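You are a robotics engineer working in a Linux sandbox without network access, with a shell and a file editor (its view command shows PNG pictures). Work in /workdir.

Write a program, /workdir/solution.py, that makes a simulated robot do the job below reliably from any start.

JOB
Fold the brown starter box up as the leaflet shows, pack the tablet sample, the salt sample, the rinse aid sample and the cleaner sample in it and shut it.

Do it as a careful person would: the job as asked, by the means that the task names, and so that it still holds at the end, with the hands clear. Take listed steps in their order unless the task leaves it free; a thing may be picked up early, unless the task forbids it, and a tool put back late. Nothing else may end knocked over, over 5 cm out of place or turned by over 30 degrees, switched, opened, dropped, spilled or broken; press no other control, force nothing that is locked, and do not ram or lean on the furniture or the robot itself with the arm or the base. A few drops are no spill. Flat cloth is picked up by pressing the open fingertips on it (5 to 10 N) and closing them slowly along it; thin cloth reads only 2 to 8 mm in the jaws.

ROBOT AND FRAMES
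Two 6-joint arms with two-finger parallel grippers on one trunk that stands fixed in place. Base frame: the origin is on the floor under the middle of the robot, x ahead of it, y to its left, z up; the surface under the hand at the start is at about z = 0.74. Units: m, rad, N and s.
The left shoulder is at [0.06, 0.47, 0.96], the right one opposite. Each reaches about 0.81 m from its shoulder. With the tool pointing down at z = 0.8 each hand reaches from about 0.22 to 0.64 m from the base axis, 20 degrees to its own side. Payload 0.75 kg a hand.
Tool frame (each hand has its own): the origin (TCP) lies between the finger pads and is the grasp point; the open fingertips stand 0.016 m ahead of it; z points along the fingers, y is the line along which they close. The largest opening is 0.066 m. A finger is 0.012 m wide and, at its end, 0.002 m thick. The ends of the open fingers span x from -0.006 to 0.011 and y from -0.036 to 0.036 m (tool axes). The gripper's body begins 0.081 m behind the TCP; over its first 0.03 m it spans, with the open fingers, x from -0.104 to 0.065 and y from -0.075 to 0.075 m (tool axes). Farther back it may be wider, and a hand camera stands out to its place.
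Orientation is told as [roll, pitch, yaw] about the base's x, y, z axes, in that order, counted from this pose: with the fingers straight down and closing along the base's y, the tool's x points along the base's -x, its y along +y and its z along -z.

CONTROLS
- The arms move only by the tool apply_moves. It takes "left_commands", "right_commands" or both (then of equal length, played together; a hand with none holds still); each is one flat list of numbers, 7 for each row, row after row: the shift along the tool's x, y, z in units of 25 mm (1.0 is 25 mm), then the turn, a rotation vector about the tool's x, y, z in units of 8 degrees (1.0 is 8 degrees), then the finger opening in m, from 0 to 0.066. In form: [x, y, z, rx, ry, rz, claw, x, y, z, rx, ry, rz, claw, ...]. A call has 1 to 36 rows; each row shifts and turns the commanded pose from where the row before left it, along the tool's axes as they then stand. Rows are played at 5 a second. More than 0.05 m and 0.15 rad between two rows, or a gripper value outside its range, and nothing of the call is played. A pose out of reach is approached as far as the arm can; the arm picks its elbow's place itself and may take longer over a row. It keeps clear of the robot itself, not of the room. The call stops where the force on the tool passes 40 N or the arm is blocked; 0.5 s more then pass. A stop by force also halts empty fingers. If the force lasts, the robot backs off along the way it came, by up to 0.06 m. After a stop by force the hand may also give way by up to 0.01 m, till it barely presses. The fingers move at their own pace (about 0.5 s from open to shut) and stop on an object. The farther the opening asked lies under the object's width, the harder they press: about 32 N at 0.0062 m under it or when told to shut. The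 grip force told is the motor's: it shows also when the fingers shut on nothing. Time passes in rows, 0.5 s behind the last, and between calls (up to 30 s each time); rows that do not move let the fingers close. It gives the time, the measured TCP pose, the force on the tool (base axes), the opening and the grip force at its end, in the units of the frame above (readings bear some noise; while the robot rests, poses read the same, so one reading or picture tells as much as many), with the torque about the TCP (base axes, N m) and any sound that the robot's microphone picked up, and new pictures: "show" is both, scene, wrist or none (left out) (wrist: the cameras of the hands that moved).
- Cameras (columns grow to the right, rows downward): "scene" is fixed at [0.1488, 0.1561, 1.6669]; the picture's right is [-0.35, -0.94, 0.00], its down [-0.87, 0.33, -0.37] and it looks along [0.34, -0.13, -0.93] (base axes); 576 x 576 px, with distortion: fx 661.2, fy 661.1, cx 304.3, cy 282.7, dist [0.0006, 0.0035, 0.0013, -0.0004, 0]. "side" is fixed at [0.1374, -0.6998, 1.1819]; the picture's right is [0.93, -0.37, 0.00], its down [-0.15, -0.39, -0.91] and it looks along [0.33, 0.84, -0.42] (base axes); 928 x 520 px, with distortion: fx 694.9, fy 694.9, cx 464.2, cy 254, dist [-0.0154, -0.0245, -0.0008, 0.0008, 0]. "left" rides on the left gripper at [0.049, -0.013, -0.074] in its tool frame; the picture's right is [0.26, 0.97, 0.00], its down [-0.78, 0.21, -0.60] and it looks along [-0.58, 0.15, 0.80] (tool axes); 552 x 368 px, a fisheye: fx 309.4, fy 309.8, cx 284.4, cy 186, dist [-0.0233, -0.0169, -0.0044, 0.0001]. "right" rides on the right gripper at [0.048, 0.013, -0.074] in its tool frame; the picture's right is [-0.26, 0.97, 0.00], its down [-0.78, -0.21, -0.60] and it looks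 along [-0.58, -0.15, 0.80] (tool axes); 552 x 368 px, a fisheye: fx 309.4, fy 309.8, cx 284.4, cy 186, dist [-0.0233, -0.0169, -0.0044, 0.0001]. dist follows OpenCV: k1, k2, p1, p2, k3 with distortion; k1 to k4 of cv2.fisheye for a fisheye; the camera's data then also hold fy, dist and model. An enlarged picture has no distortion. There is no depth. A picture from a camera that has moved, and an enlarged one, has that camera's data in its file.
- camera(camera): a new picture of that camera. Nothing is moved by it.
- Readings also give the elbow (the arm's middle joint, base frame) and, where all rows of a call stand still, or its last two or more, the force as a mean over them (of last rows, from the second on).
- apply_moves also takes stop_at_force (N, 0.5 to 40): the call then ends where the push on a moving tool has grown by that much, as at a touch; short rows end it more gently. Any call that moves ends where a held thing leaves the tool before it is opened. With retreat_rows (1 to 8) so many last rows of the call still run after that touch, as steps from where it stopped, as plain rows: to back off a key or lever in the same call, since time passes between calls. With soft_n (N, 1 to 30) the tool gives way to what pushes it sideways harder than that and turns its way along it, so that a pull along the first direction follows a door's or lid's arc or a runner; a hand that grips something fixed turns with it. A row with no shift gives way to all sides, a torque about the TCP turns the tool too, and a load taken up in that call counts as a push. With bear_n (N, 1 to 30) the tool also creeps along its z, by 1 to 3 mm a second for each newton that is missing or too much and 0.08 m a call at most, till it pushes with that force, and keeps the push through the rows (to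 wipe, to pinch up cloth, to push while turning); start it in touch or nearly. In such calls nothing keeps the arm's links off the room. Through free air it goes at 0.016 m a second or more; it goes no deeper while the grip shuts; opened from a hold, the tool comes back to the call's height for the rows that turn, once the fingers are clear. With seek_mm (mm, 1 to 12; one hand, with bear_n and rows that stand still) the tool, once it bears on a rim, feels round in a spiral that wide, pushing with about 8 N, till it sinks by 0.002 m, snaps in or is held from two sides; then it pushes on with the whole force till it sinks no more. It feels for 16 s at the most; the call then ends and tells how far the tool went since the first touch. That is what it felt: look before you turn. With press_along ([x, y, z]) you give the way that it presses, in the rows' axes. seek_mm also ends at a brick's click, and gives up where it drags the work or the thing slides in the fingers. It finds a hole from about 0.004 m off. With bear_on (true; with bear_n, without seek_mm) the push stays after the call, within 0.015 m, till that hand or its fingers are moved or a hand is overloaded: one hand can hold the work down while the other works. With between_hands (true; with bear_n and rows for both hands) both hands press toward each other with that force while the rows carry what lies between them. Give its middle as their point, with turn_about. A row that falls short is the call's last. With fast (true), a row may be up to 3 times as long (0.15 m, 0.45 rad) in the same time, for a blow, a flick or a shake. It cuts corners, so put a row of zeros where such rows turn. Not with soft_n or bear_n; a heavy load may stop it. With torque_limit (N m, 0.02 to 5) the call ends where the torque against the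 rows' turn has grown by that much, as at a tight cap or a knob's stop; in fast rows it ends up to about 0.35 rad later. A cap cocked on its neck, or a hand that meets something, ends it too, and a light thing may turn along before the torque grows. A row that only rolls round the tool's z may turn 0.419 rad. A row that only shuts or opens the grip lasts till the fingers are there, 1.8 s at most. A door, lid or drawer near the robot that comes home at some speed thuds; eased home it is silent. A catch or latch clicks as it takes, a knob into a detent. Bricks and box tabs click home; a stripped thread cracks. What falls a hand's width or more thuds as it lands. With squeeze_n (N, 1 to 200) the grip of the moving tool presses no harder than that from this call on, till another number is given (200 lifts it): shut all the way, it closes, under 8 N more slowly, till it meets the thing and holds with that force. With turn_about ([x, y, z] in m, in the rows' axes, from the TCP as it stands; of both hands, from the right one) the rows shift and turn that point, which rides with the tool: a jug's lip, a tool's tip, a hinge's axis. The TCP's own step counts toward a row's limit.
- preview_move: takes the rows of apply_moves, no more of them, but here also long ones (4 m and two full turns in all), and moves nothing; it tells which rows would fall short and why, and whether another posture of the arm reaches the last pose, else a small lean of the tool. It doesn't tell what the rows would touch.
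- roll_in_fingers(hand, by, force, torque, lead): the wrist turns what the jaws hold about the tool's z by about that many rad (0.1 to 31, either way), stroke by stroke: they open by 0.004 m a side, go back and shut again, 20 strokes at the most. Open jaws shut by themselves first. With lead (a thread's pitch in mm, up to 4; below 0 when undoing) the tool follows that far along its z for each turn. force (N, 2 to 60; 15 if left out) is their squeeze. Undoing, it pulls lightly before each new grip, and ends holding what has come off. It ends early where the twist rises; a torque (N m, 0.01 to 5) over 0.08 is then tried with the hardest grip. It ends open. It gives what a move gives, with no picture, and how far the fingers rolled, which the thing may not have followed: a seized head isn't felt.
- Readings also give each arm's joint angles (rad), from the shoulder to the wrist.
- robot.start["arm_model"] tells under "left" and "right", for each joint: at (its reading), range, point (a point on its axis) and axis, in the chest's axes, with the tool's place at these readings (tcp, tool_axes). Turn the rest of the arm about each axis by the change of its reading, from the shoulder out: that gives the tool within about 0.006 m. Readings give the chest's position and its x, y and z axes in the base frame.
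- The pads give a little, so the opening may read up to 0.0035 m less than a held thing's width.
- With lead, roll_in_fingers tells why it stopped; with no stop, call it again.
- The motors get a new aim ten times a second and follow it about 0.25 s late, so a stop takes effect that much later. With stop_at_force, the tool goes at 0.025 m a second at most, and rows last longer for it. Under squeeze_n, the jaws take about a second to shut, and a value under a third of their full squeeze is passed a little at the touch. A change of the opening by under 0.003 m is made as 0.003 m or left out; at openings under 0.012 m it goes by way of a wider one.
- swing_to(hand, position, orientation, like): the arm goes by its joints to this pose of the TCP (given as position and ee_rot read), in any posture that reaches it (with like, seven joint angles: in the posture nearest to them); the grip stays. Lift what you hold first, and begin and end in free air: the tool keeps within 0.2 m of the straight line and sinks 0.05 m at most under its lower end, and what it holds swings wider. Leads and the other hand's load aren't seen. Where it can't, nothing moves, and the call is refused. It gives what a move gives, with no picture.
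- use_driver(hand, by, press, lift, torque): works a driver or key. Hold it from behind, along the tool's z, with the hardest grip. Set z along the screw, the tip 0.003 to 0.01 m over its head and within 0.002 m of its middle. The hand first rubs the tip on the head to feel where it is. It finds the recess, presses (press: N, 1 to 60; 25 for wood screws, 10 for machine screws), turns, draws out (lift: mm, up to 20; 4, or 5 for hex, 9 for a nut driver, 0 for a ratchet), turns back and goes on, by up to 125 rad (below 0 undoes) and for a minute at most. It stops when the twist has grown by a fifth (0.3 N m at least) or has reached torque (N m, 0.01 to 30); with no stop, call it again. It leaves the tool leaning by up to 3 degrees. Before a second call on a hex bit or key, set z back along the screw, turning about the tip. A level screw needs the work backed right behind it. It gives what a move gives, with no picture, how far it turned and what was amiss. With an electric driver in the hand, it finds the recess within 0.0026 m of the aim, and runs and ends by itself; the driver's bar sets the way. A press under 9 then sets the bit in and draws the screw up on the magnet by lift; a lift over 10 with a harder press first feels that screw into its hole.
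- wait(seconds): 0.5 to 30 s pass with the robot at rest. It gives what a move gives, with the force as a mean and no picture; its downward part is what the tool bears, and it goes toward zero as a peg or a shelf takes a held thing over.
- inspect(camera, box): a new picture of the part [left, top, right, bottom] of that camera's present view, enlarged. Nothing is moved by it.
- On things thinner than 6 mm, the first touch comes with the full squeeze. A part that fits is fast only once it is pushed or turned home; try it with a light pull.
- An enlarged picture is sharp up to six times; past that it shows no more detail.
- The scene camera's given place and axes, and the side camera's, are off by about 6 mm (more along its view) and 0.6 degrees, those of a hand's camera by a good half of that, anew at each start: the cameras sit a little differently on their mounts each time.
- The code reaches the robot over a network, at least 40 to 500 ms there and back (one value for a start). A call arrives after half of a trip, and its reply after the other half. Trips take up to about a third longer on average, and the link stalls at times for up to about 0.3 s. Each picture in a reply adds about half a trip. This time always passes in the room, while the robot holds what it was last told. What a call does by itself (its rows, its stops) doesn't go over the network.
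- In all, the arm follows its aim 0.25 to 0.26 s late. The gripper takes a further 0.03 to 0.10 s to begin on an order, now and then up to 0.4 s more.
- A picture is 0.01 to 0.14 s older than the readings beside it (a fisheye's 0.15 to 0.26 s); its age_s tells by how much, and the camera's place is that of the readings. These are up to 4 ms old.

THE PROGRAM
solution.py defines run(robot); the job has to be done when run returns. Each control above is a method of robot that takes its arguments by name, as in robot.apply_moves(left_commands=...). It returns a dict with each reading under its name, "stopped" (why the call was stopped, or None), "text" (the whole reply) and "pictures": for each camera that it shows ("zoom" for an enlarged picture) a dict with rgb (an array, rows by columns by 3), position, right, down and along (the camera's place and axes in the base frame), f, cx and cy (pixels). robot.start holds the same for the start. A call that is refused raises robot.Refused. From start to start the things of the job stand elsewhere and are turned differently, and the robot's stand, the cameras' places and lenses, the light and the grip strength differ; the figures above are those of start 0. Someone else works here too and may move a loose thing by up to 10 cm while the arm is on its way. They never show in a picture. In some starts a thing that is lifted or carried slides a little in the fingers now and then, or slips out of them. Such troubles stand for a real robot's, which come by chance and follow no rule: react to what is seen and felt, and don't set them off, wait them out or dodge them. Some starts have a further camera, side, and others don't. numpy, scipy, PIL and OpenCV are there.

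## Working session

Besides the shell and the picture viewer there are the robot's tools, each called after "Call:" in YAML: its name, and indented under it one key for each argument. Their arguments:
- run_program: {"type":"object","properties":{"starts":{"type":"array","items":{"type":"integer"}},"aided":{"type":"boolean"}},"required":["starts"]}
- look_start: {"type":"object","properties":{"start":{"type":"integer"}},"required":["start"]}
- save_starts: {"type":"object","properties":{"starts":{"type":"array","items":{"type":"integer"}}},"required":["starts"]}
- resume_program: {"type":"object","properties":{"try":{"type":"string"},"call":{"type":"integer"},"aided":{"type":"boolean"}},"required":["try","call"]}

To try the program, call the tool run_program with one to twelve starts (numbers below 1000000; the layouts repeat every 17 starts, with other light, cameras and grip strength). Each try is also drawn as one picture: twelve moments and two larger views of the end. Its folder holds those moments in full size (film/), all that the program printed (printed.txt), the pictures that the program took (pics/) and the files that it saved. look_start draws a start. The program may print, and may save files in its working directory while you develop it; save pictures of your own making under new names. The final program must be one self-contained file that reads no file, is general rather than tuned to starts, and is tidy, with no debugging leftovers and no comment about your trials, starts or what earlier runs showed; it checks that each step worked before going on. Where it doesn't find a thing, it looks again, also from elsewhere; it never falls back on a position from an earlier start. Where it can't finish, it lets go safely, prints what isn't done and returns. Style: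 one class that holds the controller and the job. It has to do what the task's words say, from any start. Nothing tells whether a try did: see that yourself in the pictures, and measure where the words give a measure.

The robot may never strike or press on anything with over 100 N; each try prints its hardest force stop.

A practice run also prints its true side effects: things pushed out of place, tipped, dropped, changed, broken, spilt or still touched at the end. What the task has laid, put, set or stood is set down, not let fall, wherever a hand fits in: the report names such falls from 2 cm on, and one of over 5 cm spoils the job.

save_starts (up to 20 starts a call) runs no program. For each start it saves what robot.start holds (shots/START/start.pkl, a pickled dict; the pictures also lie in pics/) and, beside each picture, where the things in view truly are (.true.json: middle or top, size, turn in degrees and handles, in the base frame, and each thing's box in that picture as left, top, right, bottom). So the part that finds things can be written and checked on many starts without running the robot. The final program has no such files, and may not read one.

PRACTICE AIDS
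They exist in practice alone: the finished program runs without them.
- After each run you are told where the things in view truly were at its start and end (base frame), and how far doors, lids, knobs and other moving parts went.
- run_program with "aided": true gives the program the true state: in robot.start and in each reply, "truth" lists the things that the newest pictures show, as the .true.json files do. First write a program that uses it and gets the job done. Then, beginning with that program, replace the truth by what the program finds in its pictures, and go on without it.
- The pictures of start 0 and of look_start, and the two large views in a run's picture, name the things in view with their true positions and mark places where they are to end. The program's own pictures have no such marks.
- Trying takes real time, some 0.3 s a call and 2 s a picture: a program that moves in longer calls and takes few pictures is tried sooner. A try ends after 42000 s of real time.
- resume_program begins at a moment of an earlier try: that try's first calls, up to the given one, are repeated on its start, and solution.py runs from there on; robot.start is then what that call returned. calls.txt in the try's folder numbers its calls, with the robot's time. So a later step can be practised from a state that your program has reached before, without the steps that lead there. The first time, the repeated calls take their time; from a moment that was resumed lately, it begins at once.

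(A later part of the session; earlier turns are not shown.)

```bash
cd /workdir; ls; ls src exp dev; wc -l src/* dev/*.py exp/lib_a.py exp/f11.py; cat src/10_head.py src/20_arm.py
```

```text
dev
exp
pics
runs
shots
solution.py
src
start0
view
dev:
devlib.py
fits.pkl
kin.py
last.sh
lib0.py
lib1.py
mk.py
mont.py
off.py
rect.py
t.py
t2.py
t3.py
t4.py
vis.py

exp:
f1.py
f10.py
f11.py
f2.py
f3.py
f4.py
f5.py
f6.py
f7.py
f8.py
f9.py
lib_a.py
old

src:
10_head.py
20_arm.py
25_plan.py
30_vision.py
40_fold.py
  156 src/10_head.py
  196 src/20_arm.py
  129 src/25_plan.py
  347 src/30_vision.py
  357 src/40_fold.py
   77 dev/devlib.py
   27 dev/kin.py
   38 dev/lib0.py
   19 dev/lib1.py
    9 dev/mk.py
   17 dev/mont.py
   16 dev/off.py
   29 dev/rect.py
   22 dev/t.py
   38 dev/t2.py
   35 dev/t3.py
   30 dev/t4.py
   72 dev/vis.py
   33 exp/lib_a.py
   18 exp/f11.py
 1665 total
"""Fold the starter box, pack the four samples and shut it."""
import cv2
import numpy as np
from scipy.spatial import ConvexHull
from scipy.spatial.transform import Rotation

MM = 0.001
DEG = np.pi / 180
TABLE = 0.74
HANDS = ("left", "right")
OTHER = {"left": "right", "right": "left"}
SIDE = {"left": 1, "right": -1}
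OPEN = 0.066
UP = np.array([0.0, 0.0, 1.0])
FREE = np.zeros(3)
HOVER = 0.11

# Arm: link lengths, joint limits and the behaviour of the servos.
SHOULDER = {hand: np.array([0.06, 0.47 * SIDE[hand], 0.96]) for hand in HANDS}
UPPER_ARM = np.array([0.05955, 0.0, 0.3])
FOREARM = 0.3
WRIST = 0.1998
JOINT_LOW = np.array([-2.0, -1.2, 0.42, -1.9, 0.2, -2.9])
JOINT_HIGH = np.array([2.0, 1.17, 2.7, 1.9, 2.05, 2.9])
EASY_LOW = np.array([-110, -60, 42, -100, 22, -150]) * DEG
EASY_HIGH = np.array([110, 60, 150, 100, 112, 150]) * DEG
TRUNK_FRONT, TRUNK_TOP = 0.172, 0.895
READ_SIGNS = {"left": np.array([-1, 1, 1, -1, 1, -1]), "right": np.ones(6)}
FRICTION_BAND = np.array([0.09, 0.78, 0.36, 0.14, 0.18, 0.14]) * DEG
SAG = np.array([0.0, 0.144, 0.13, 0.4, 0.4, 0.0]) * DEG
STIFFNESS = np.array([43.0, 130.0, 227.0, 10.4, 37.0, 10.4])
TOOL_DOWN = np.diag([-1.0, 1.0, -1.0])
FLANGE = np.array([[0.0, 0.0, 1.0], [0.0, 1.0, 0.0], [-1.0, 0.0, 0.0]])

# Hand, in tool axes (mm). A finger is given for the +y side of a shut hand.
FINGERTIP = np.array([2.6, 0.0, 16.5]) * MM
FINGER = np.array([
    [7.4, 0.5, 17.0], [-2.1, 0.5, 16.2], [7.4, 1.6, 17.0], [-2.1, 1.6, 16.2],
    [16.5, 5.0, -28], [15, 26, -28], [-19, 5, -28], [-19, 26, -28],
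    [27, 6, -42], [27, 26, -42], [27, 7, -60], [27, 26, -60],
    [-33, 7, -64], [-33, 26, -64], [12, 7, -81], [12, 26, -81], [-26, 7, -81], [-26, 26, -81]]) * MM
FINGER_OUTLINE = [((7.4, 1.6, 17.0), (12.0, 16.6, -10.0)), ((7.4, 0.6, 17.0), (-2.1, 0.5, 16.2)),
                  ((-2.1, 0.5, 16.2), (-13.5, 3.5, -13.8))]
FINGER_FACES = ConvexHull(FINGER).equations
HAND_BLOCKS = np.array([((-30, -75, -109), (16, 75, -81)), ((-33, -40, -109), (30, 40, -100)),
                        ((40, -27, -96), (66, 27, -70)), ((-104, -24, -158), (-52, 24, -104)),
                        ((-55, -22, -150), (22, 22, -105)), ((-42, -32, -215), (22, 32, -145))]) * MM

# The blank, lying flat (mm): x across, y from the front wall to the lid, z up from the card's middle.
CARD = 3.0
PANELS = {
    "base": (None, None, None, [(-91.5, -71.5), (91.5, -71.5), (91.5, 71.5), (-91.5, 71.5)], ""),
    "front": ("base", (0, -71.5), (-1, 0), [(-91.5, -116.5), (91.5, -116.5), (91.5, -71.5), (-91.5, -71.5)], "13"),
    "top": ("front", (0, -116.5), (-1, 0), [(-88.5, -123.5), (88.5, -123.5), (88.5, -116.5), (-88.5, -116.5)], "13"),
    "inner": ("top", (0, -123.5), (-1, 0),
              [(-88.5, -123.5), (-85.5, -165.5), (-68, -165.5), (-65, -168.5), (-35, -168.5), (-32, -165.5),
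               (32, -165.5), (35, -168.5), (65, -168.5), (68, -165.5), (85.5, -165.5), (88.5, -123.5)], "013579a"),
    "back": ("base", (0, 71.5), (1, 0), [(-91.5, 71.5), (91.5, 71.5), (91.5, 116.5), (-91.5, 116.5)], "13"),
    "lid": ("back", (0, 116.5), (1, 0), [(-87, 116.5), (87, 116.5), (87, 249.5), (-87, 249.5)], ""),
    "flap": ("lid", (0, 249.5), (1, 0), [(-82, 249.5), (82, 249.5), (70, 286), (-70, 286)], "123"),
}
for sign, mark in ((1, "+"), (-1, "-")):
    for name, parent, pivot, axis, corners, cuts in (
            ("side", "base", (91.5, 0), (0, -1), [(91.5, -68), (136.5, -68), (136.5, 68), (91.5, 68)], "1"),
            ("ear", "side" + mark, (115, -68), (-1, 0),
             [(94, -68), (94, -126), (124.5, -126), (134.7, -105.5), (134.7, -68)], "0123"),
            ("rear", "side" + mark, (115, 68), (1, 0),
             [(135, 68), (135, 100.5), (124.5, 121), (94.3, 121), (94.3, 68)], "0123"),
            ("wing", "lid", (87, 183), (0, -1),
             [(87, 243), (87, 124), (95, 125.5), (103, 130.5), (110, 138), (117, 148.5), (124.5, 164), (124.5, 229)],
             "1234567")):
        PANELS[name + mark] = (parent, (sign * pivot[0], pivot[1]), (axis[0], sign * axis[1]),
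                               [(sign * x, y) for x, y in corners], cuts)
FOLDS = [name for name in PANELS if name != "base"]

# Where each unknown sits in the vector that the pictures refine, and how well it is known beforehand.
SLOTS = {"left": slice(0, 12), "right": slice(12, 24), "scene": slice(24, 30), "box": slice(30, 33)}
SLOTS.update({name: slice(33 + i, 34 + i) for i, name in enumerate(FOLDS)})
ARM_SPREAD = np.r_[np.array([1.2, 1.2, 1.2, 3, 2.5, 3]) * DEG, [4 * MM] * 3, [0.4 * DEG] * 3]
SPREAD = np.r_[ARM_SPREAD, ARM_SPREAD, [8 * MM] * 3, [0.7 * DEG] * 3, 0.05, 0.05, 0.3, [0.5] * len(FOLDS)]


def turn(vector):
    angle = np.sqrt(vector[0] ** 2 + vector[1] ** 2 + vector[2] ** 2)
    if angle < 1e-12:
        return np.eye(3)
    x, y, z = np.asarray(vector) / angle
    cross = np.array([[0, -z, y], [z, 0, -x], [-y, x, 0]])
    return np.eye(3) + np.sin(angle) * cross + (1 - np.cos(angle)) * cross @ cross


def turn_vector(matrix):
    return Rotation.from_matrix(matrix).as_rotvec()


def about_x(angle):
    c, s = np.cos(angle), np.sin(angle)
    return np.array([[1, 0, 0], [0, c, -s], [0, s, c]])


def about_y(angle):
    c, s = np.cos(angle), np.sin(angle)
    return np.array([[c, 0, s], [0, 1, 0], [-s, 0, c]])


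def about_z(angle):
    c, s = np.cos(angle), np.sin(angle)
    return np.array([[c, -s, 0], [s, c, 0], [0, 0, 1]])


def unit(vector):
    vector = np.asarray(vector, float)
    return vector / (np.linalg.norm(vector, axis=-1, keepdims=True) + 1e-12)


def wrap(angle):
    return (angle + np.pi) % (2 * np.pi) - np.pi


def attitude(heading, tilt, roll=0.0):
    """Tool axes for fingers that lean by tilt toward heading and are rolled about themselves (degrees)."""
    return about_z(heading * DEG) @ about_y(-tilt * DEG) @ TOOL_DOWN @ about_z(roll * DEG)


def straddling(inward, tilt, lean, flip):
    """Tool axes for jaws that close across a crease. The fingers point inward by tilt and along it by lean."""
    z = inward * np.sin(tilt * DEG) - UP * np.cos(tilt * DEG)
    y = (inward * np.cos(tilt * DEG) + UP * np.sin(tilt * DEG)) * flip
    return np.stack([np.cross(y, z), y, z], 1) @ about_y(-lean * DEG)


class Setback(Exception):
    """A step did not come out as it should."""


class StarterBoxJob:
    def __init__(self, robot):
        self.robot = robot
        self.reply = robot.start
        self.scene_camera = robot.start["pictures"]["scene"]
        self.estimate = np.zeros(len(SPREAD))
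        self.sent = {hand: self.read_pose(hand) for hand in HANDS}
        self.aim = {hand: self.read_joints(hand) for hand in HANDS}
        self.heading = {hand: np.zeros(6) for hand in HANDS}
        self.trim = {hand: np.zeros(6) for hand in HANDS}
        self.push = {hand: np.zeros(3) for hand in HANDS}
        self.width = {hand: OPEN for hand in HANDS}
        self.clicks = 0
        self.mount = {}
        for hand in HANDS:
            place, axes = self.given_camera(robot.start["pictures"][hand])
            tcp, tool = self.read_pose(hand)
            self.mount[hand] = tool.T @ (place - tcp), tool.T @ axes
        self.edges = self.cut_edges()
        self.grids = self.panel_grids()

    # ------------------------------------------------------------------ arm model

    @staticmethod
    def chain(hand, q):
        """TCP, tool axes, elbow and wrist for six joint angles."""
        axes = about_z(q[0]) @ about_y(q[1])
        elbow = SHOULDER[hand] + axes @ UPPER_ARM
        axes = axes @ about_y(q[2] - np.pi / 2)
        wrist = elbow + FOREARM * axes[:, 0]
        axes = axes @ about_x(q[3]) @ about_y(q[4]) @ about_x(q[5])
        return wrist + WRIST * axes[:, 0], axes @ FLANGE, elbow, wrist

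    @staticmethod
    def solve(hand, tcp, tool):
        """Joint angles for a tool pose; the arm is stretched toward a pose that is out of reach."""
        reach = tcp - WRIST * tool[:, 2] - SHOULDER[hand]
        upper, lean = np.linalg.norm(UPPER_ARM), np.arctan2(UPPER_ARM[2], UPPER_ARM[0])
        span = min(np.linalg.norm(reach), upper + FOREARM - 1e-6)
        rise = np.arctan2(reach[2], np.hypot(reach[0], reach[1]))
        rise += np.arccos((upper ** 2 + span ** 2 - FOREARM ** 2) / (2 * upper * span))
        bend = np.arccos((upper ** 2 + FOREARM ** 2 - span ** 2) / (2 * upper * FOREARM))
        q = [np.arctan2(reach[1], reach[0]), lean - rise, 1.5 * np.pi - bend - lean]
        rest = (about_z(q[0]) @ about_y(q[1] + q[2] - np.pi / 2)).T @ tool @ FLANGE.T
        return np.array(q + [np.arctan2(rest[1, 0], -rest[2, 0]), np.arccos(np.clip(rest[0, 0], -1, 1)),
                             np.arctan2(rest[0, 1], rest[0, 2])])

    def joint_axes(self, hand, q):
        """The direction of each joint's axis and a point on it."""
        _, tool, elbow, wrist = self.chain(hand, q)
        level = about_z(q[0])[:, 1]
        forearm = unit(wrist - elbow)
        directions = np.array([[0, 0, 1], level, level, forearm, turn(forearm * q[3]) @ level, tool[:, 2]])
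        return directions, np.array([SHOULDER[hand], SHOULDER[hand], elbow, wrist, wrist, wrist])

    def tip_jacobian(self, hand, q):
        tcp, tool, _, _ = self.chain(hand, q)
        directions, points = self.joint_axes(hand, q)
        return np.cross(directions, tcp + tool @ FINGERTIP - points).T

    def weight_torque(self, hand, q):
        tcp, tool, elbow, wrist = self.chain(hand, q)
        directions, points = self.joint_axes(hand, q)
        torque = np.zeros(6)
        for mass, centre, joints in ((0.8, 0.75 * elbow + 0.25 * SHOULDER[hand], 2), (0.75, (elbow + wrist) / 2, 3),
                                     (0.1, wrist, 3), (0.75, tcp + tool @ [-0.01, 0, -0.11], 6)):
            torque[:joints] -= 9.81 * mass * np.cross(directions, centre - points)[:joints, 2]
        return torque

    def read_pose(self, hand):
        angles = self.reply[hand + "_ee_rot"]
        return np.array(self.reply[hand + "_position"]), Rotation.from_euler("xyz", angles).as_matrix() @ TOOL_DOWN

    def read_joints(self, hand):
        return self.solve(hand, *self.read_pose(hand))

    def joints(self, hand):
        """The true joint angles: the readings with the calibrated offsets."""
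        return self.read_joints(hand) + self.estimate[SLOTS[hand]][:6]

    def tip(self, hand, finger=0, q=None, width=None):
        """Where the middle of the fingertips is (finger 0), or the tip of the finger on the -y or +y side."""
        tcp, tool, _, _ = self.chain(hand, self.joints(hand) if q is None else q)
        width = self.reply[hand + "_width"] if width is None else width
        return tcp + tool @ (FINGERTIP + [0, finger * width / 2, 0])

    def posture(self, hand, point, tool, finger=0, width=0.0):
        """Joint angles that put a fingertip at a point."""
        return self.solve(hand, point - tool @ (FINGERTIP + [0, finger * width / 2, 0]), tool)

    @staticmethod
    def in_range(q):
        return bool(np.all(q > JOINT_LOW) and np.all(q < JOINT_HIGH))

    def hand_parts(self, width):
        """The hand as convex parts in tool axes: the two fingers first."""
        parts = [(FINGER + [0, width / 2, 0]) * [1, side, 1] for side in (-1, 1)]
        for low, high in HAND_BLOCKS:
            parts.append(np.array(np.meshgrid(*zip(low, high))).reshape(3, -1).T)
        return parts

    def arm_parts(self, hand, q, width):
        tcp, tool, elbow, wrist = self.chain(hand, q)
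        parts = [tcp + part @ tool.T for part in self.hand_parts(width)]
        corners = np.vstack([np.eye(3), -np.eye(3)]) * 0.042
        for a, b in ((wrist, elbow), (elbow, SHOULDER[hand])):
            parts.append(np.vstack([a + corners, b + corners]))
        return parts

    # ------------------------------------------------------------------ motion

    def command_pose(self, hand, q, push):
        """The pose to ask for, so that the soft joints end up at q and press with the force push."""
        step = q - self.aim[hand]
        self.heading[hand] = np.clip(self.heading[hand] + step / (0.04 * DEG), -1, 1)
        self.aim[hand], self.push[hand] = q, push
        lead = FRICTION_BAND * self.heading[hand] - SAG * self.weight_torque(hand, q) + self.trim[hand]
        lead += self.tip_jacobian(hand, q).T @ push / STIFFNESS
        return self.chain(hand, q - self.estimate[SLOTS[hand]][:6] + lead)[:2]

    def play(self, tracks, **options):
        """Play rows of (joints, opening, push) for one hand or both; tell whether all were played."""
        count = max(len(track) for track in tracks.values())
        batch = {hand: [] for hand in tracks}
        for index in range(count):
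            goals = {}
            for hand, track in tracks.items():
                q, self.width[hand], push = track[min(index, len(track) - 1)]
                goals[hand] = self.command_pose(hand, q, push)
            pieces = 1 + int(max(max(np.linalg.norm(goal[0] - self.sent[hand][0]) / 0.048,
                                     np.linalg.norm(turn_vector(self.sent[hand][1].T @ goal[1])) / 0.145)
                                 for hand, goal in goals.items()))
            for hand, (place, axes) in goals.items():
                shift = (place - self.sent[hand][0]) / pieces
                swing = turn_vector(self.sent[hand][1].T @ axes) / pieces
                for piece in range(pieces):
                    before = self.sent[hand][1] @ turn(swing * piece)
                    batch[hand].append([*(before.T @ shift / 0.025), *(swing / (8 * DEG)), self.width[hand]])
                self.sent[hand] = place, axes
        total = len(next(iter(batch.values())))
        size = -(-total // -(-total // 36))
        for first in range(0, total, size):
            commands = {hand + "_commands": [float(v) for row in rows[first:first + size] for v in row]
                        for hand, rows in batch.items()}
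            self.reply = self.robot.apply_moves(**commands, **options)
            self.clicks += sum(line.count("click") for line in self.reply["text"].splitlines() if "heard" in line)
            if self.reply["stopped"] or "out of reach" in self.reply["text"]:
                for hand in tracks:
                    self.start_afresh(hand)
                return False
        return True

    def start_afresh(self, hand):
        """After a stop, the robot holds the hand where it has got to."""
        q = self.read_joints(hand)
        self.sent[hand] = self.chain(hand, q - SAG * self.weight_torque(hand, q))[:2]
        self.aim[hand] = self.joints(hand)
        self.heading[hand], self.trim[hand], self.push[hand] = np.zeros(6), np.zeros(6), np.zeros(3)

    def swing(self, hand, q):
        """Go to a posture straight through joint space."""
        self.trim[hand] = np.zeros(6)
        place, axes = self.command_pose(hand, q, np.zeros(3))
        angles = Rotation.from_matrix(axes @ TOOL_DOWN).as_euler("xyz")
        self.reply = self.robot.swing_to(hand=hand, position=place.tolist(), orientation=angles.tolist(),
                                         like=np.insert(q * READ_SIGNS[hand], 2, 0.0).tolist())
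        self.sent[hand] = place, axes

    def set_width(self, hand, width, **options):
        if width != self.width[hand]:
            self.play({hand: [(self.aim[hand], width, self.push[hand])]}, **options)

    def line_track(self, hand, stops, step=0.01, finger=0, start=None):
        """Rows along which a fingertip runs straight from stop to stop: (point, tool axes, opening, push)."""
        q, width, push = start or (self.aim[hand], self.width[hand], self.push[hand])
        here, tool = self.tip(hand, finger, q, width), self.chain(hand, q)[1]
        track = []
        for point, axes, opening, force in stops:
            swing = turn_vector(tool.T @ axes)
            count = 1 + int(max(np.linalg.norm(point - here) / step, np.linalg.norm(swing) / min(0.13, 12 * step),
                                abs(opening - width) / (2 * step) if finger else 0))
            for share in np.linspace(0, 1, count + 1)[1:]:
                gap = width + (opening - width) * share if finger else opening
                q = self.posture(hand, here + (point - here) * share, tool @ turn(swing * share), finger, gap)
                track.append((q, gap, push + (np.asarray(force, float) - push) * share))
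            here, tool, width, push = point, axes, opening, np.asarray(force, float)
        return track

    def glide(self, hand, point, tool=None, width=None, push=(0, 0, 0), step=0.01, finger=0, **options):
        tool = self.chain(hand, self.aim[hand])[1] if tool is None else tool
        width = self.width[hand] if width is None else width
        track = self.line_track(hand, [(np.asarray(point, float), tool, width, push)], step, finger)
        return self.play({hand: track}, **options)

    def settle(self, hand, tolerance=0.8 * MM, tries=3):
        """In free air, work off what the servos still miss of the aim."""
        for _ in range(tries):
            if np.linalg.norm(self.tip(hand) - self.tip(hand, q=self.aim[hand])) < tolerance:
                return
            miss = self.aim[hand] - self.joints(hand)
            moving = np.abs(miss) > np.array([0.04, 0.04, 0.05, 0.25, 0.1, 0.5]) * DEG
            turned = moving & (miss * self.heading[hand] <= 0)
            self.heading[hand] = np.where(moving, np.sign(miss), self.heading[hand])
            self.trim[hand] = self.trim[hand] + np.where(moving, np.where(turned, 0.5, 0.9) * miss, 0)
            self.play({hand: [(self.aim[hand], self.width[hand], self.push[hand])]})

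    def parked(self, hand):
        return self.posture(hand, np.array([0.30, 0.43 * SIDE[hand], 0.95]), attitude(-20 * SIDE[hand], 5))

    def felt(self, hand):
        """The force that the fingertip exerts, from how far the soft joints give way."""
        q = self.read_joints(hand)
        give = self.solve(hand, *self.sent[hand]) - q + SAG * self.weight_torque(hand, q)
        weights = 1 / (FRICTION_BAND + 0.05 * DEG)
        slope = self.tip_jacobian(hand, q).T / STIFFNESS[:, None]
        return np.linalg.lstsq(slope * weights[:, None], give * weights, rcond=None)[0]
```

```bash
cd /workdir; cat src/25_plan.py src/30_vision.py
```

```text
    def trace(self, hand, stops, finger=0, step=0.005, most=5.0, extra=FREE):
        """Lead a fingertip from stop to stop against a load; what it lags is made up by a push of at most so many N."""
        for point, tool, width, push in stops:
            self.glide(hand, point, tool, width, push + extra, step, finger)
            slope = self.tip_jacobian(hand, self.aim[hand])
            lag = point - self.tip(hand, finger, width=width)
            extra = extra + 0.7 * np.linalg.solve(slope / STIFFNESS @ slope.T, lag)
            extra = extra * min(1.0, most / (np.linalg.norm(extra) + 1e-9))
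        return extra

    def come_down(self, hand, stop, finger=0):
        """Swing to above a stop and lower the fingertip to it."""
        point, tool, width, _ = stop
        above = np.r_[point[:2], max(point[2] + 0.03, TABLE + HOVER)]
        self.set_width(hand, width)
        self.swing(hand, self.posture(hand, above, tool, finger, width))
        self.glide(hand, point, tool, finger=finger, step=0.012)

    def withdraw(self, hand, way=FREE):
        """Ease the push, then leave by a shift and upward, and park."""
        tool, width = self.chain(hand, self.aim[hand])[1], self.width[hand]
        here = self.tip(hand, 0, self.aim[hand], width)
        clear = here + way + UP * 0.004
        above = np.r_[clear[:2], max(clear[2] + 0.03, TABLE + HOVER)]
        track = [(self.aim[hand], width, self.push[hand] * share) for share in (0.5, 0.0)]
        track += self.line_track(hand, [(clear, tool, width, FREE), (above, tool, width, FREE)], 0.012, start=track[-1])
        self.play({hand: track})
        self.park(hand)

    def park(self, hand):
        self.swing(hand, self.parked(hand))

    # ------------------------------------------------------------------ keeping clear

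    @staticmethod
    def panel_grids():
        """Points all over each panel."""
        grids = {}
        for name, (_, _, _, corners, _) in PANELS.items():
            corners = np.array(corners, np.float32)
            spans = [np.linspace(low, high, 2 + int((high - low) / 8)) for low, high in zip(corners.min(0), corners.max(0))]
            grids[name] = np.array([(x, y, 0) for x in spans[0] for y in spans[1]
                                    if cv2.pointPolygonTest(corners, (float(x), float(y)), True) > -0.5]) * MM
        return grids

    def card_points(self, skip=()):
        """Points on those panels that stand up from the table."""
        points = np.vstack([shift + self.grids[name] @ axes.T
                            for name, (shift, axes) in self.panel_frames().items() if name not in skip])
        return points[points[:, 2] > TABLE + 0.007]

    def arm_points(self, hand, poses):
        """Points all over an arm in some poses of (joints, opening)."""
        shares = np.array([0.0, 0.25, 0.5])[:, None, None, None]
        points = np.vstack([(part[:, None] * shares + part * (1 - shares)).reshape(-1, 3)
                            for q, width in poses for part in self.arm_parts(hand, q, width)[:-1]])
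        return np.unique(np.round(points / 0.008), axis=0) * 0.008

    def gap(self, hand, q, width, points):
        """About how far a hand is from the nearest of some points."""
        tcp, tool, _, _ = self.chain(hand, q)
        local = (points - tcp) @ tool
        local = local[np.linalg.norm(local + [0, 0, 0.1], axis=1) < 0.16]
        if not len(local):
            return 0.04
        local[:, 1] = np.abs(local[:, 1])
        fingers = ((local - [0, width / 2, 0]) @ FINGER_FACES[:, :3].T + FINGER_FACES[:, 3]).max(1).min()
        blocks = np.maximum(HAND_BLOCKS[:, 0] - local[:, None], local[:, None] - HAND_BLOCKS[:, 1]).max(2).min()
        return min(fingers, blocks)

    def crowding(self, hand, q, width, card, arm):
        """By how many mm a hand lacks room from the table, the trunk, points on the card and points on the other arm."""
        tcp, tool, _, _ = self.chain(hand, q)
        body = tcp + np.vstack([part[4:] if len(part) > 8 else part for part in self.hand_parts(width)]) @ tool.T
        lacks = [TABLE + 0.012 - body[:, 2].min(),
                 0.008 + np.minimum(TRUNK_FRONT - body[:, 0], TRUNK_TOP - body[:, 2]).max(),
                 0.006 - self.gap(hand, q, width, card), 0.022 - self.gap(hand, q, width, arm)]
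        return np.maximum(lacks, 0) / MM

    @staticmethod
    def strain(q):
        """By how many degrees joints come too near their ends."""
        excess = np.maximum(np.maximum(EASY_LOW - q, q - EASY_HIGH), 0).sum() / DEG
        return excess + excess ** 2 / 10

    def choose(self, hand, options, card=None, arm=None):
        """Of options (cost, finger, stops), the one that the arm reaches best and with room to spare, and its poses."""
        card, arm = (np.zeros((0, 3)) if points is None else points for points in (card, arm))
        rated = []
        for cost, finger, stops in options:
            keys = [stops[i] for i in np.unique(np.linspace(0, len(stops) - 1, 5).round().astype(int))]
            poses = [(self.posture(hand, point, tool, finger, width), width) for point, tool, width, _ in keys]
            cost += np.abs(np.diff([q for q, _ in poses], axis=0)).max(initial=0) // 2 * 100
            rated.append((cost + max(self.strain(q) for q, _ in poses), finger, stops, poses))
        best = (np.inf,)
        for cost, finger, stops, poses in sorted(rated, key=lambda entry: entry[0]):
            if cost >= best[0]:
                break
            lacks = np.max([self.crowding(hand, q, width, card, arm) for q, width in poses], 0)
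            if cost + 2 * lacks.sum() < best[0]:
                best = cost + 2 * lacks.sum(), finger, stops, poses, lacks
        self.note_choice(hand, *best)
        return best[1:4]

    def note_choice(self, hand, cost, finger, stops, poses, lacks):
        pass

    def bearing(self, hand, point):
        """The heading from a shoulder to a point, in degrees."""
        return np.arctan2(*(point - SHOULDER[hand])[1::-1]) / DEG

    def hold_down(self, hand, spots, poses, force=13.0, skip=()):
        """Press the card on the table with both open fingertips, clear of the other hand in the given poses."""
        options = []
        for cost, spot in spots:
            point = self.on_box(*spot, CARD)
            for veer in range(-90, 91, 15):
                for tilt in range(0, 46, 5):
                    tool = attitude(self.bearing(hand, point) + veer, tilt)
                    corner = UP * abs(tool[2] @ [4.8, 0, 0.4]) * MM
                    options += [(cost + abs(veer) / 30 + abs(tilt - 20) / 10 + (OPEN - width) * 60, 0,
                                 [(point + corner, tool, width, FREE)]) for width in (OPEN, 0.035, 0.01)]
        _, stops, _ = self.choose(hand, options, self.card_points(skip), self.arm_points(OTHER[hand], poses))
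        point, tool, width, _ = stops[0]
        self.come_down(hand, (point + UP * 0.008, tool, width, FREE))
        self.settle(hand, 1.5 * MM)
        self.play({hand: [(self.posture(hand, point + UP * height, tool), width, -UP * force * share)
                          for height, share in ((0.004, 0), (0.001, 0), (0, 0.15), (0, 0.4), (0, 0.7), (0, 1))]})
    # ------------------------------------------------------------------ cameras

    @staticmethod
    def given_camera(picture):
        left, _, right = np.linalg.svd(np.stack([picture["right"], picture["down"], picture["along"]], 1))
        return np.array(picture["position"], float), left @ right

    @staticmethod
    def lens(picture, points):
        """Pixels of points given in the camera's axes."""
        x, y, z = points[..., 0], points[..., 1], points[..., 2]
        if picture.get("model") == "fisheye":
            radius = np.hypot(x, y) + 1e-12
            angle = np.minimum(np.arctan2(radius, z), 1.4)
            scale = angle * np.polyval(np.r_[picture["dist"][::-1], 1], angle ** 2) / radius
            a, b = x * scale, y * scale
        else:
            a, b = x / z, y / z
            if picture.get("model") == "radial":
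                k1, k2, p1, p2, k3 = picture["dist"]
                r2 = a * a + b * b
                scale = 1 + r2 * (k1 + r2 * (k2 + r2 * k3))
                a, b = (a * scale + 2 * p1 * a * b + p2 * (r2 + 2 * a * a),
                        b * scale + p1 * (r2 + 2 * b * b) + 2 * p2 * a * b)
        return np.stack([picture["cx"] + picture["f"] * a, picture["cy"] + picture.get("fy", picture["f"]) * b], -1)

    def wrist_mount(self, hand, estimate):
        place, axes = self.mount[hand]
        values = estimate[SLOTS[hand]]
        return place + values[6:9], turn(values[9:12]) @ axes

    def camera_pose(self, view, estimate=None):
        estimate = self.estimate if estimate is None else estimate
        name = view["camera"]
        values = estimate[SLOTS[name]]
        if name == "scene":
            place, axes = self.given_camera(self.scene_camera)
            return place + values[:3], turn(values[3:]) @ axes
        tcp, tool, _, _ = self.chain(name, view["joints"][name] + values[:6])
        place, axes = self.wrist_mount(name, estimate)
        return tcp + tool @ place, tool @ axes

    def project(self, view, points, estimate=None):
        place, axes = self.camera_pose(view, estimate)
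        return self.lens(view, (points - place) @ axes)

    def as_view(self, camera, picture):
        """A picture together with the arms' readings, and the maps that edges are sought in."""
        view = dict(picture, camera=camera)
        view["joints"] = {hand: self.read_joints(hand) for hand in HANDS}
        view["widths"] = {hand: self.reply[hand + "_width"] for hand in HANDS}
        colour = cv2.GaussianBlur(np.asarray(picture["rgb"], np.float32), (0, 0), 0.7)
        view["brown"] = (colour[..., 0] - colour[..., 2]) / (colour.sum(-1) + 60)
        view["light"] = np.log(colour.mean(-1) + 12)
        return view

    def look(self, camera, point=None, size=None):
        """A new view; of the scene camera, with a point, enlarged to the square of that size around it."""
        if point is None:
            return self.as_view(camera, self.robot.camera(camera=camera)["pictures"][camera])
        whole = dict(self.scene_camera, camera="scene")
        height, width = whole["rgb"].shape[:2]
        u, v = self.project(whole, np.asarray(point))
        half = min(size / 2 * whole["f"] / np.linalg.norm(point - whole["position"]), min(width, height) / 2)
        u, v = np.clip(u, half, width - half), np.clip(v, half, height - half)
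        box = [int(u - half), int(v - half), int(u + half), int(v + half)]
        return self.as_view("scene", self.robot.inspect(camera="scene", box=box)["pictures"]["zoom"])

    @staticmethod
    def sample(image, pixels):
        pixels = pixels.astype(np.float32)
        return cv2.remap(image, pixels[..., 0], pixels[..., 1], cv2.INTER_LINEAR, borderMode=cv2.BORDER_REPLICATE)

    def hidden_by_arms(self, view):
        """The pixels that the robot's own arms may cover."""
        mask = np.zeros(view["brown"].shape, np.uint8)
        place, axes = self.camera_pose(view)
        for hand in HANDS:
            q = view["joints"][hand] + self.estimate[SLOTS[hand]][:6]
            parts = self.arm_parts(hand, q, view["widths"][hand])
            if hand == view["camera"]:
                parts = [piece for finger in parts[:2] for piece in (finger[:8], finger[4:])]
            for part in parts:
                local = (np.vstack([part, ((part[:, None] + part) / 2).reshape(-1, 3)]) - place) @ axes
                local = local[local[:, 2] > 0.004]
                if len(local) > 2:
                    pixels = np.clip(self.lens(view, local), -4000, 4000).astype(np.int32)
                    cv2.fillConvexPoly(mask, cv2.convexHull(pixels), 1)
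        mask = cv2.dilate(mask, np.ones((7, 7), np.uint8))
        mask[:3], mask[-3:], mask[:, :3], mask[:, -3:] = 1, 1, 1, 1
        if view.get("model") == "fisheye":
            v, u = np.indices(mask.shape)
            mask[np.hypot(u - view["cx"], v - view["cy"]) > 0.95 * view["f"]] = 1
        return mask.astype(np.float32)

    # ------------------------------------------------------------------ the box as a model

    @staticmethod
    def cut_edges():
        """Points along the cut edges of each panel, with their outward directions."""
        edges = {}
        for name, (_, _, _, corners, cuts) in PANELS.items():
            corners = np.array(corners, float)
            points, normals = [], []
            for cut in cuts:
                a, b = corners[int(cut, 16)], corners[(int(cut, 16) + 1) % len(corners)]
                normal = unit([b[1] - a[1], a[0] - b[0], 0])
                normal *= np.sign(normal[:2] @ ((a + b) / 2 - corners.mean(0)))
                count = max(1, int(np.linalg.norm(b - a) / 4))
                for share in (np.arange(count) + 0.5) / count:
                    points.append([*(a + (b - a) * share), 0])
                    normals.append(normal)
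            if points:
                edges[name] = np.array(points) * MM, np.array(normals)
        return edges

    def panel_frames(self, estimate=None):
        """For each panel, the shift and the turn that take its flat coordinates into the room."""
        estimate = self.estimate if estimate is None else estimate
        x, y, yaw = estimate[SLOTS["box"]]
        frames = {"base": (np.array([x, y, TABLE + CARD * MM / 2]), about_z(yaw))}
        for name in FOLDS:
            parent, pivot, axis, _, _ = PANELS[name]
            pivot = np.array([*pivot, 0]) * MM
            fold = turn(np.array([*axis, 0]) * estimate[SLOTS[name]][0])
            shift, axes = frames[parent]
            frames[name] = shift + axes @ (pivot - fold @ pivot), axes @ fold
        return frames

    def on_box(self, x, y, z):
        """A point given in mm in the box's axes, z counted from the table."""
        place = self.estimate[SLOTS["box"]]
        return np.array([place[0], place[1], TABLE]) + about_z(place[2]) @ np.array([x, y, z]) * MM

    def in_box(self, point):
        place = self.estimate[SLOTS["box"]]
        return (point - [place[0], place[1], TABLE]) @ about_z(place[2]) / MM

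    def yaw(self):
        return self.estimate[SLOTS["box"]][2]

    def covered(self, points, eye, frames, skip):
        """Which points lie behind a panel as seen from eye."""
        hidden = np.zeros(len(points), bool)
        for name, (shift, axes) in frames.items():
            if name == skip:
                continue
            local, origin = (points - shift) @ axes / MM, (eye - shift) @ axes / MM
            behind = local[:, 2] * np.sign(origin[2]) < 0
            share = origin[2] / np.where(behind, origin[2] - local[:, 2], 1)
            hit = origin[:2] + (local[:, :2] - origin[:2]) * share[:, None]
            hull = cv2.convexHull(np.array(PANELS[name][3], np.float32))[:, 0]
            along = unit(np.roll(hull, -1, 0) - hull)
            offset = hit[:, None] - hull
            inside = (along[:, 0] * offset[..., 1] - along[:, 1] * offset[..., 0]).min(1) > -2
            hidden |= behind & inside
        return hidden

    def seek_steps(self, view, pixels, normals, reach, image, least, mask=None):
        """Along each normal, the strongest drop of the image within reach; tells where and whether found."""
        steps = np.arange(-reach - 3, reach + 3.1, 0.5)
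        line = pixels[:, None] + normals[:, None] * steps[:, None]
        profile = self.sample(image, line)
        drop = cv2.GaussianBlur(profile[:, :-4] - profile[:, 4:], (5, 1), 1.0)
        if mask is not None:
            blocked = self.sample(mask, line)
            drop[blocked[:, :-4] + blocked[:, 4:] > 0] = 0
        peak = np.zeros(drop.shape, bool)
        peak[:, 1:-1] = (drop[:, 1:-1] >= drop[:, :-2]) & (drop[:, 1:-1] > drop[:, 2:])
        best = np.argmax(drop * peak / (1 + (steps[2:-2] / reach) ** 2), 1).clip(1, drop.shape[1] - 2)
        a, b, c = (drop[np.arange(len(best)), best + k] for k in (-1, 0, 1))
        offset = steps[best + 2] + 0.25 * np.clip((a - c) / np.minimum(a + c - 2 * b, -1e-9), -1, 1)
        return pixels + normals * offset[:, None], b > least

    def image_normals(self, view, local, along, outward):
        """Pixels of edge points in the camera's axes, and the outward normals of the edges in the picture."""
        pixels = self.lens(view, local)
        tangent = unit(self.lens(view, local + along * 1e-4) - pixels)
        normals = np.stack([tangent[:, 1], -tangent[:, 0]], 1)
        side = ((self.lens(view, local + outward * 1e-4) - pixels) * normals).sum(1)
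        return pixels, normals * np.sign(side)[:, None], np.abs(side) / 0.1

    def match_card(self, view, reach):
        """Pair the visible cut edges of the model with edges in the picture."""
        eye, camera = self.camera_pose(view)
        frames = self.panel_frames()
        mask = self.hidden_by_arms(view)
        names, flat, world, along, outward = [], [], [], [], []
        for name, (points, normals) in self.edges.items():
            shift, axes = frames[name]
            face = np.sign((eye - shift) @ axes[:, 2]) * CARD * MM / 2
            points = points + [0, 0, face]
            spots = shift + points @ axes.T
            free = ~self.covered(spots, eye, frames, name)
            beyond = spots + normals @ axes.T * 4 * MM + unit(spots - eye) * 0.3
            free &= ~self.covered(beyond, eye, frames, name)
            names += [name] * free.sum()
            flat.append(points[free])
            world.append(spots[free])
            outward.append(normals[free] @ axes.T)
            along.append(np.cross(axes[:, 2], outward[-1]))
        names, flat = np.array(names), np.vstack(flat)
        local = (np.vstack(world) - eye) @ camera
        pixels, normals, scale = self.image_normals(view, local, np.vstack(along) @ camera, np.vstack(outward) @ camera)
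        seen = (local[:, 2] > 0.02) & (self.sample(mask, pixels[None])[0] == 0)
        if not seen.any():
            return None
        targets, found = self.seek_steps(view, pixels[seen], normals[seen], reach, view["brown"], 0.025, mask)
        names, flat = names[seen], flat[seen]
        groups = [(name, np.flatnonzero(names == name)) for name in np.unique(names)]

        def misses(estimate):
            spots, placed = np.empty_like(flat), self.panel_frames(estimate)
            for name, rows in groups:
                spots[rows] = placed[name][0] + flat[rows] @ placed[name][1].T
            return ((self.project(view, spots, estimate) - targets) * normals[seen]).sum(1)

        return dict(misses=misses, found=found, names=names, targets=targets, weight=1.0, view=view)

    def match_fingers(self, view, reach):
        """Pair the outlines of a hand's own fingertips with the picture: this ties its camera to them."""
        hand = view["camera"]
        points, along = [], []
        for side in (-1, 1):
            for a, b in np.array(FINGER_OUTLINE) * MM:
                for share in np.linspace(0.15, 0.9, 6):
                    points.append((a + (b - a) * share + [0, view["widths"][hand] / 2, 0]) * [1, side, 1])
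                    along.append(unit(b - a) * [1, side, 1])
        points, along = np.array(points), np.array(along)
        place, axes = self.wrist_mount(hand, self.estimate)
        inside = np.array([1.0, 36.5, 5.0]) * MM * np.c_[np.ones(36), np.sign(points[:, 1]), np.ones(36)]
        pixels, normals, _ = self.image_normals(view, (points - place) @ axes, along @ axes, (points - inside) @ axes)
        targets, found = self.seek_steps(view, pixels, normals, min(reach, 25), -view["light"], 0.15)

        def misses(estimate):
            place, axes = self.wrist_mount(hand, estimate)
            return ((self.lens(view, (points - place) @ axes) - targets) * normals).sum(1)

        return dict(misses=misses, found=found, names=np.array(["finger"] * 36), targets=targets, weight=0.5, view=view)

    def refine(self, views, free, reaches, prior=None, spread=None, fingers=False):
        """Move the free unknowns till the model's edges lie on those in the views; returns the last pairing."""
        index = np.arange(len(SPREAD))
        columns = np.concatenate([index[SLOTS[name]] for name in free])
        prior = self.estimate.copy() if prior is None else prior
        spread = SPREAD if spread is None else spread
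        matches = []
        for reach in reaches:
            matches = [self.match_card(view, reach) for view in views]
            if fingers:
                matches += [self.match_fingers(view, reach) for view in views if view["camera"] in free[:2]
                            and view["camera"] != "scene"]
            matches = [match for match in matches if match and match["found"].any()]
            scale = max(0.7, reach / 6)
            for match in matches:
                base = match["misses"](self.estimate)
                idle = np.concatenate([index[SLOTS[name]] for name in ("left", "right", "scene")
                                       if name != match["view"]["camera"]])
                match["slope"] = np.stack([base * 0 if column in idle else
                                           (match["misses"](self.estimate + 1e-5 * (index == column)) - base) / 1e-5
                                           for column in columns], 1)
            for _ in range(4):
                normal = np.diag(spread[columns] ** -2.0)
                pull = (self.estimate - prior)[columns] * spread[columns] ** -2.0
                for match in matches:
                    misses = match["misses"](self.estimate)
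                    weights = match["weight"] * match["found"] / (1 + (misses / scale) ** 2) / (3 * scale) ** 2
                    normal += match["slope"].T @ (match["slope"] * weights[:, None])
                    pull += match["slope"].T @ (weights * misses)
                self.estimate[columns] -= np.linalg.solve(normal, pull)
        for match in matches:
            match["good"] = match["found"] & (np.abs(match["misses"](self.estimate)) < 1.5)
        return matches

    @staticmethod
    def agreement(matches):
        """The share of the model's visible edge points that the pictures bear out."""
        return sum(match["good"].sum() for match in matches) / max(30, sum(len(match["good"]) for match in matches))

    def table_map(self, view, image, height, cell, x_range=(0.12, 0.86), y_range=(-0.55, 0.55)):
        """An image redrawn as a map of the level at that height above the table: rows along x, columns along y."""
        x, y = np.meshgrid(np.arange(*x_range, cell), np.arange(*y_range, cell), indexing="ij")
        pixels = self.project(view, np.stack([x, y, np.full_like(x, TABLE + height)], -1))
        inside = ((pixels > 0) & (pixels < np.array(image.shape[1::-1]) - 1)).all(-1)
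        return self.sample(image, pixels), inside, x, y

    def spot_blank(self, view):
        """Search the whole table for the outline of the flat blank."""
        cell = 0.004
        brown, inside, x, y = self.table_map(view, view["brown"], 0.0, cell, (0.0, 0.86), (-0.7, 0.7))
        inside &= self.table_map(view, self.hidden_by_arms(view), 0.0, cell, (0.0, 0.86), (-0.7, 0.7))[0] == 0
        low, high = np.percentile(brown[inside & (x > 0.3) & (x < 0.65) & (np.abs(y) < 0.22)], (15, 85))
        card = (np.clip((brown - (low + high) / 2) / (high - low) * 4, -1, 1) * (inside & (x > 0.22))).astype(np.float32)
        best = (-np.inf,)
        for yaw in np.arange(0, 360, 3) * DEG:
            shape = np.zeros((131, 131), np.uint8)
            for _, _, _, corners, _ in PANELS.values():
                corners = (np.array(corners) - [0, 59]) @ about_z(yaw)[:2, :2].T * MM / cell + 65
                cv2.fillPoly(shape, [np.round(corners[:, ::-1] * 8).astype(np.int32)], 1, shift=3)
            pattern = 2.0 * shape - cv2.dilate(shape, np.ones((9, 9), np.uint8))
            pattern -= 0.7 * cv2.erode(shape, np.ones((9, 9), np.uint8))
            score = cv2.filter2D(card, -1, pattern.astype(np.float32), borderType=cv2.BORDER_CONSTANT)
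            at = np.unravel_index(score.argmax(), score.shape)
            best = max(best, (score[at], *(np.array([x[at], y[at]]) - about_z(yaw)[:2, 1] * 0.059), wrap(yaw)))
        self.estimate[SLOTS["box"]] = best[1:]
        return self.agreement(self.refine([view], ["box"], (10, 6, 4, 3)))

    def survey_postures(self, hand):
        """Postures that show the blank to a hand's camera while they exercise every joint."""
        side, middle = SIDE[hand], self.on_box(0, 50, 0)
        for heading, tilt, roll, distance in ((50, 8, -110, 0.17), (95, 35, -130, 0.13), (50, 42, -70, 0.13),
                                              (5, 35, -10, 0.13), (50, 0, -10, 0.10), (100, 35, -20, 0.16),
                                              (50, 40, 40, 0.19), (5, 30, 100, 0.12), (50, 8, 100, 0.18),
                                              (95, 30, 70, 0.12)):
            tool = attitude(-side * heading, tilt, -side * roll)
            point = middle - tool[:, 2] * distance
            point[0] = max(point[0], 0.29)
            point[2] = max(point[2], TABLE + 0.11)
            for _ in range(20):
                q = self.posture(hand, point, tool)
                if self.in_range(q) and q[2] > 0.6:
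                    yield q
                    break
                point = point + unit((SHOULDER[hand] - point) * [0.3, 1, 0]) * 0.012

    def calibrate(self):
        """Find the blank, and from views of it the true joint angles and the true places of the cameras."""
        for hand in HANDS:
            self.swing(hand, self.parked(hand))
        self.spot_blank(self.look("scene"))
        views = [self.look("scene", self.on_box(0, 59, 0), 0.56)]
        for hand in HANDS:
            for q in self.survey_postures(hand):
                self.swing(hand, q)
                self.reply = self.robot.wait(seconds=0.5)
                views.append(self.look(hand))
            self.swing(hand, self.parked(hand))
        return self.fit_survey(views)

    def fit_survey(self, views):
        prior = np.zeros(len(SPREAD))
        prior[SLOTS["box"]] = self.estimate[SLOTS["box"]]
        matches = self.refine(views, ["left", "right", "scene", "box"], (60, 45, 30, 18, 10, 6, 4, 3), prior, fingers=True)
        for hand in HANDS:
            self.aim[hand] = self.aim[hand] + self.estimate[SLOTS[hand]][:6]
        return matches
```

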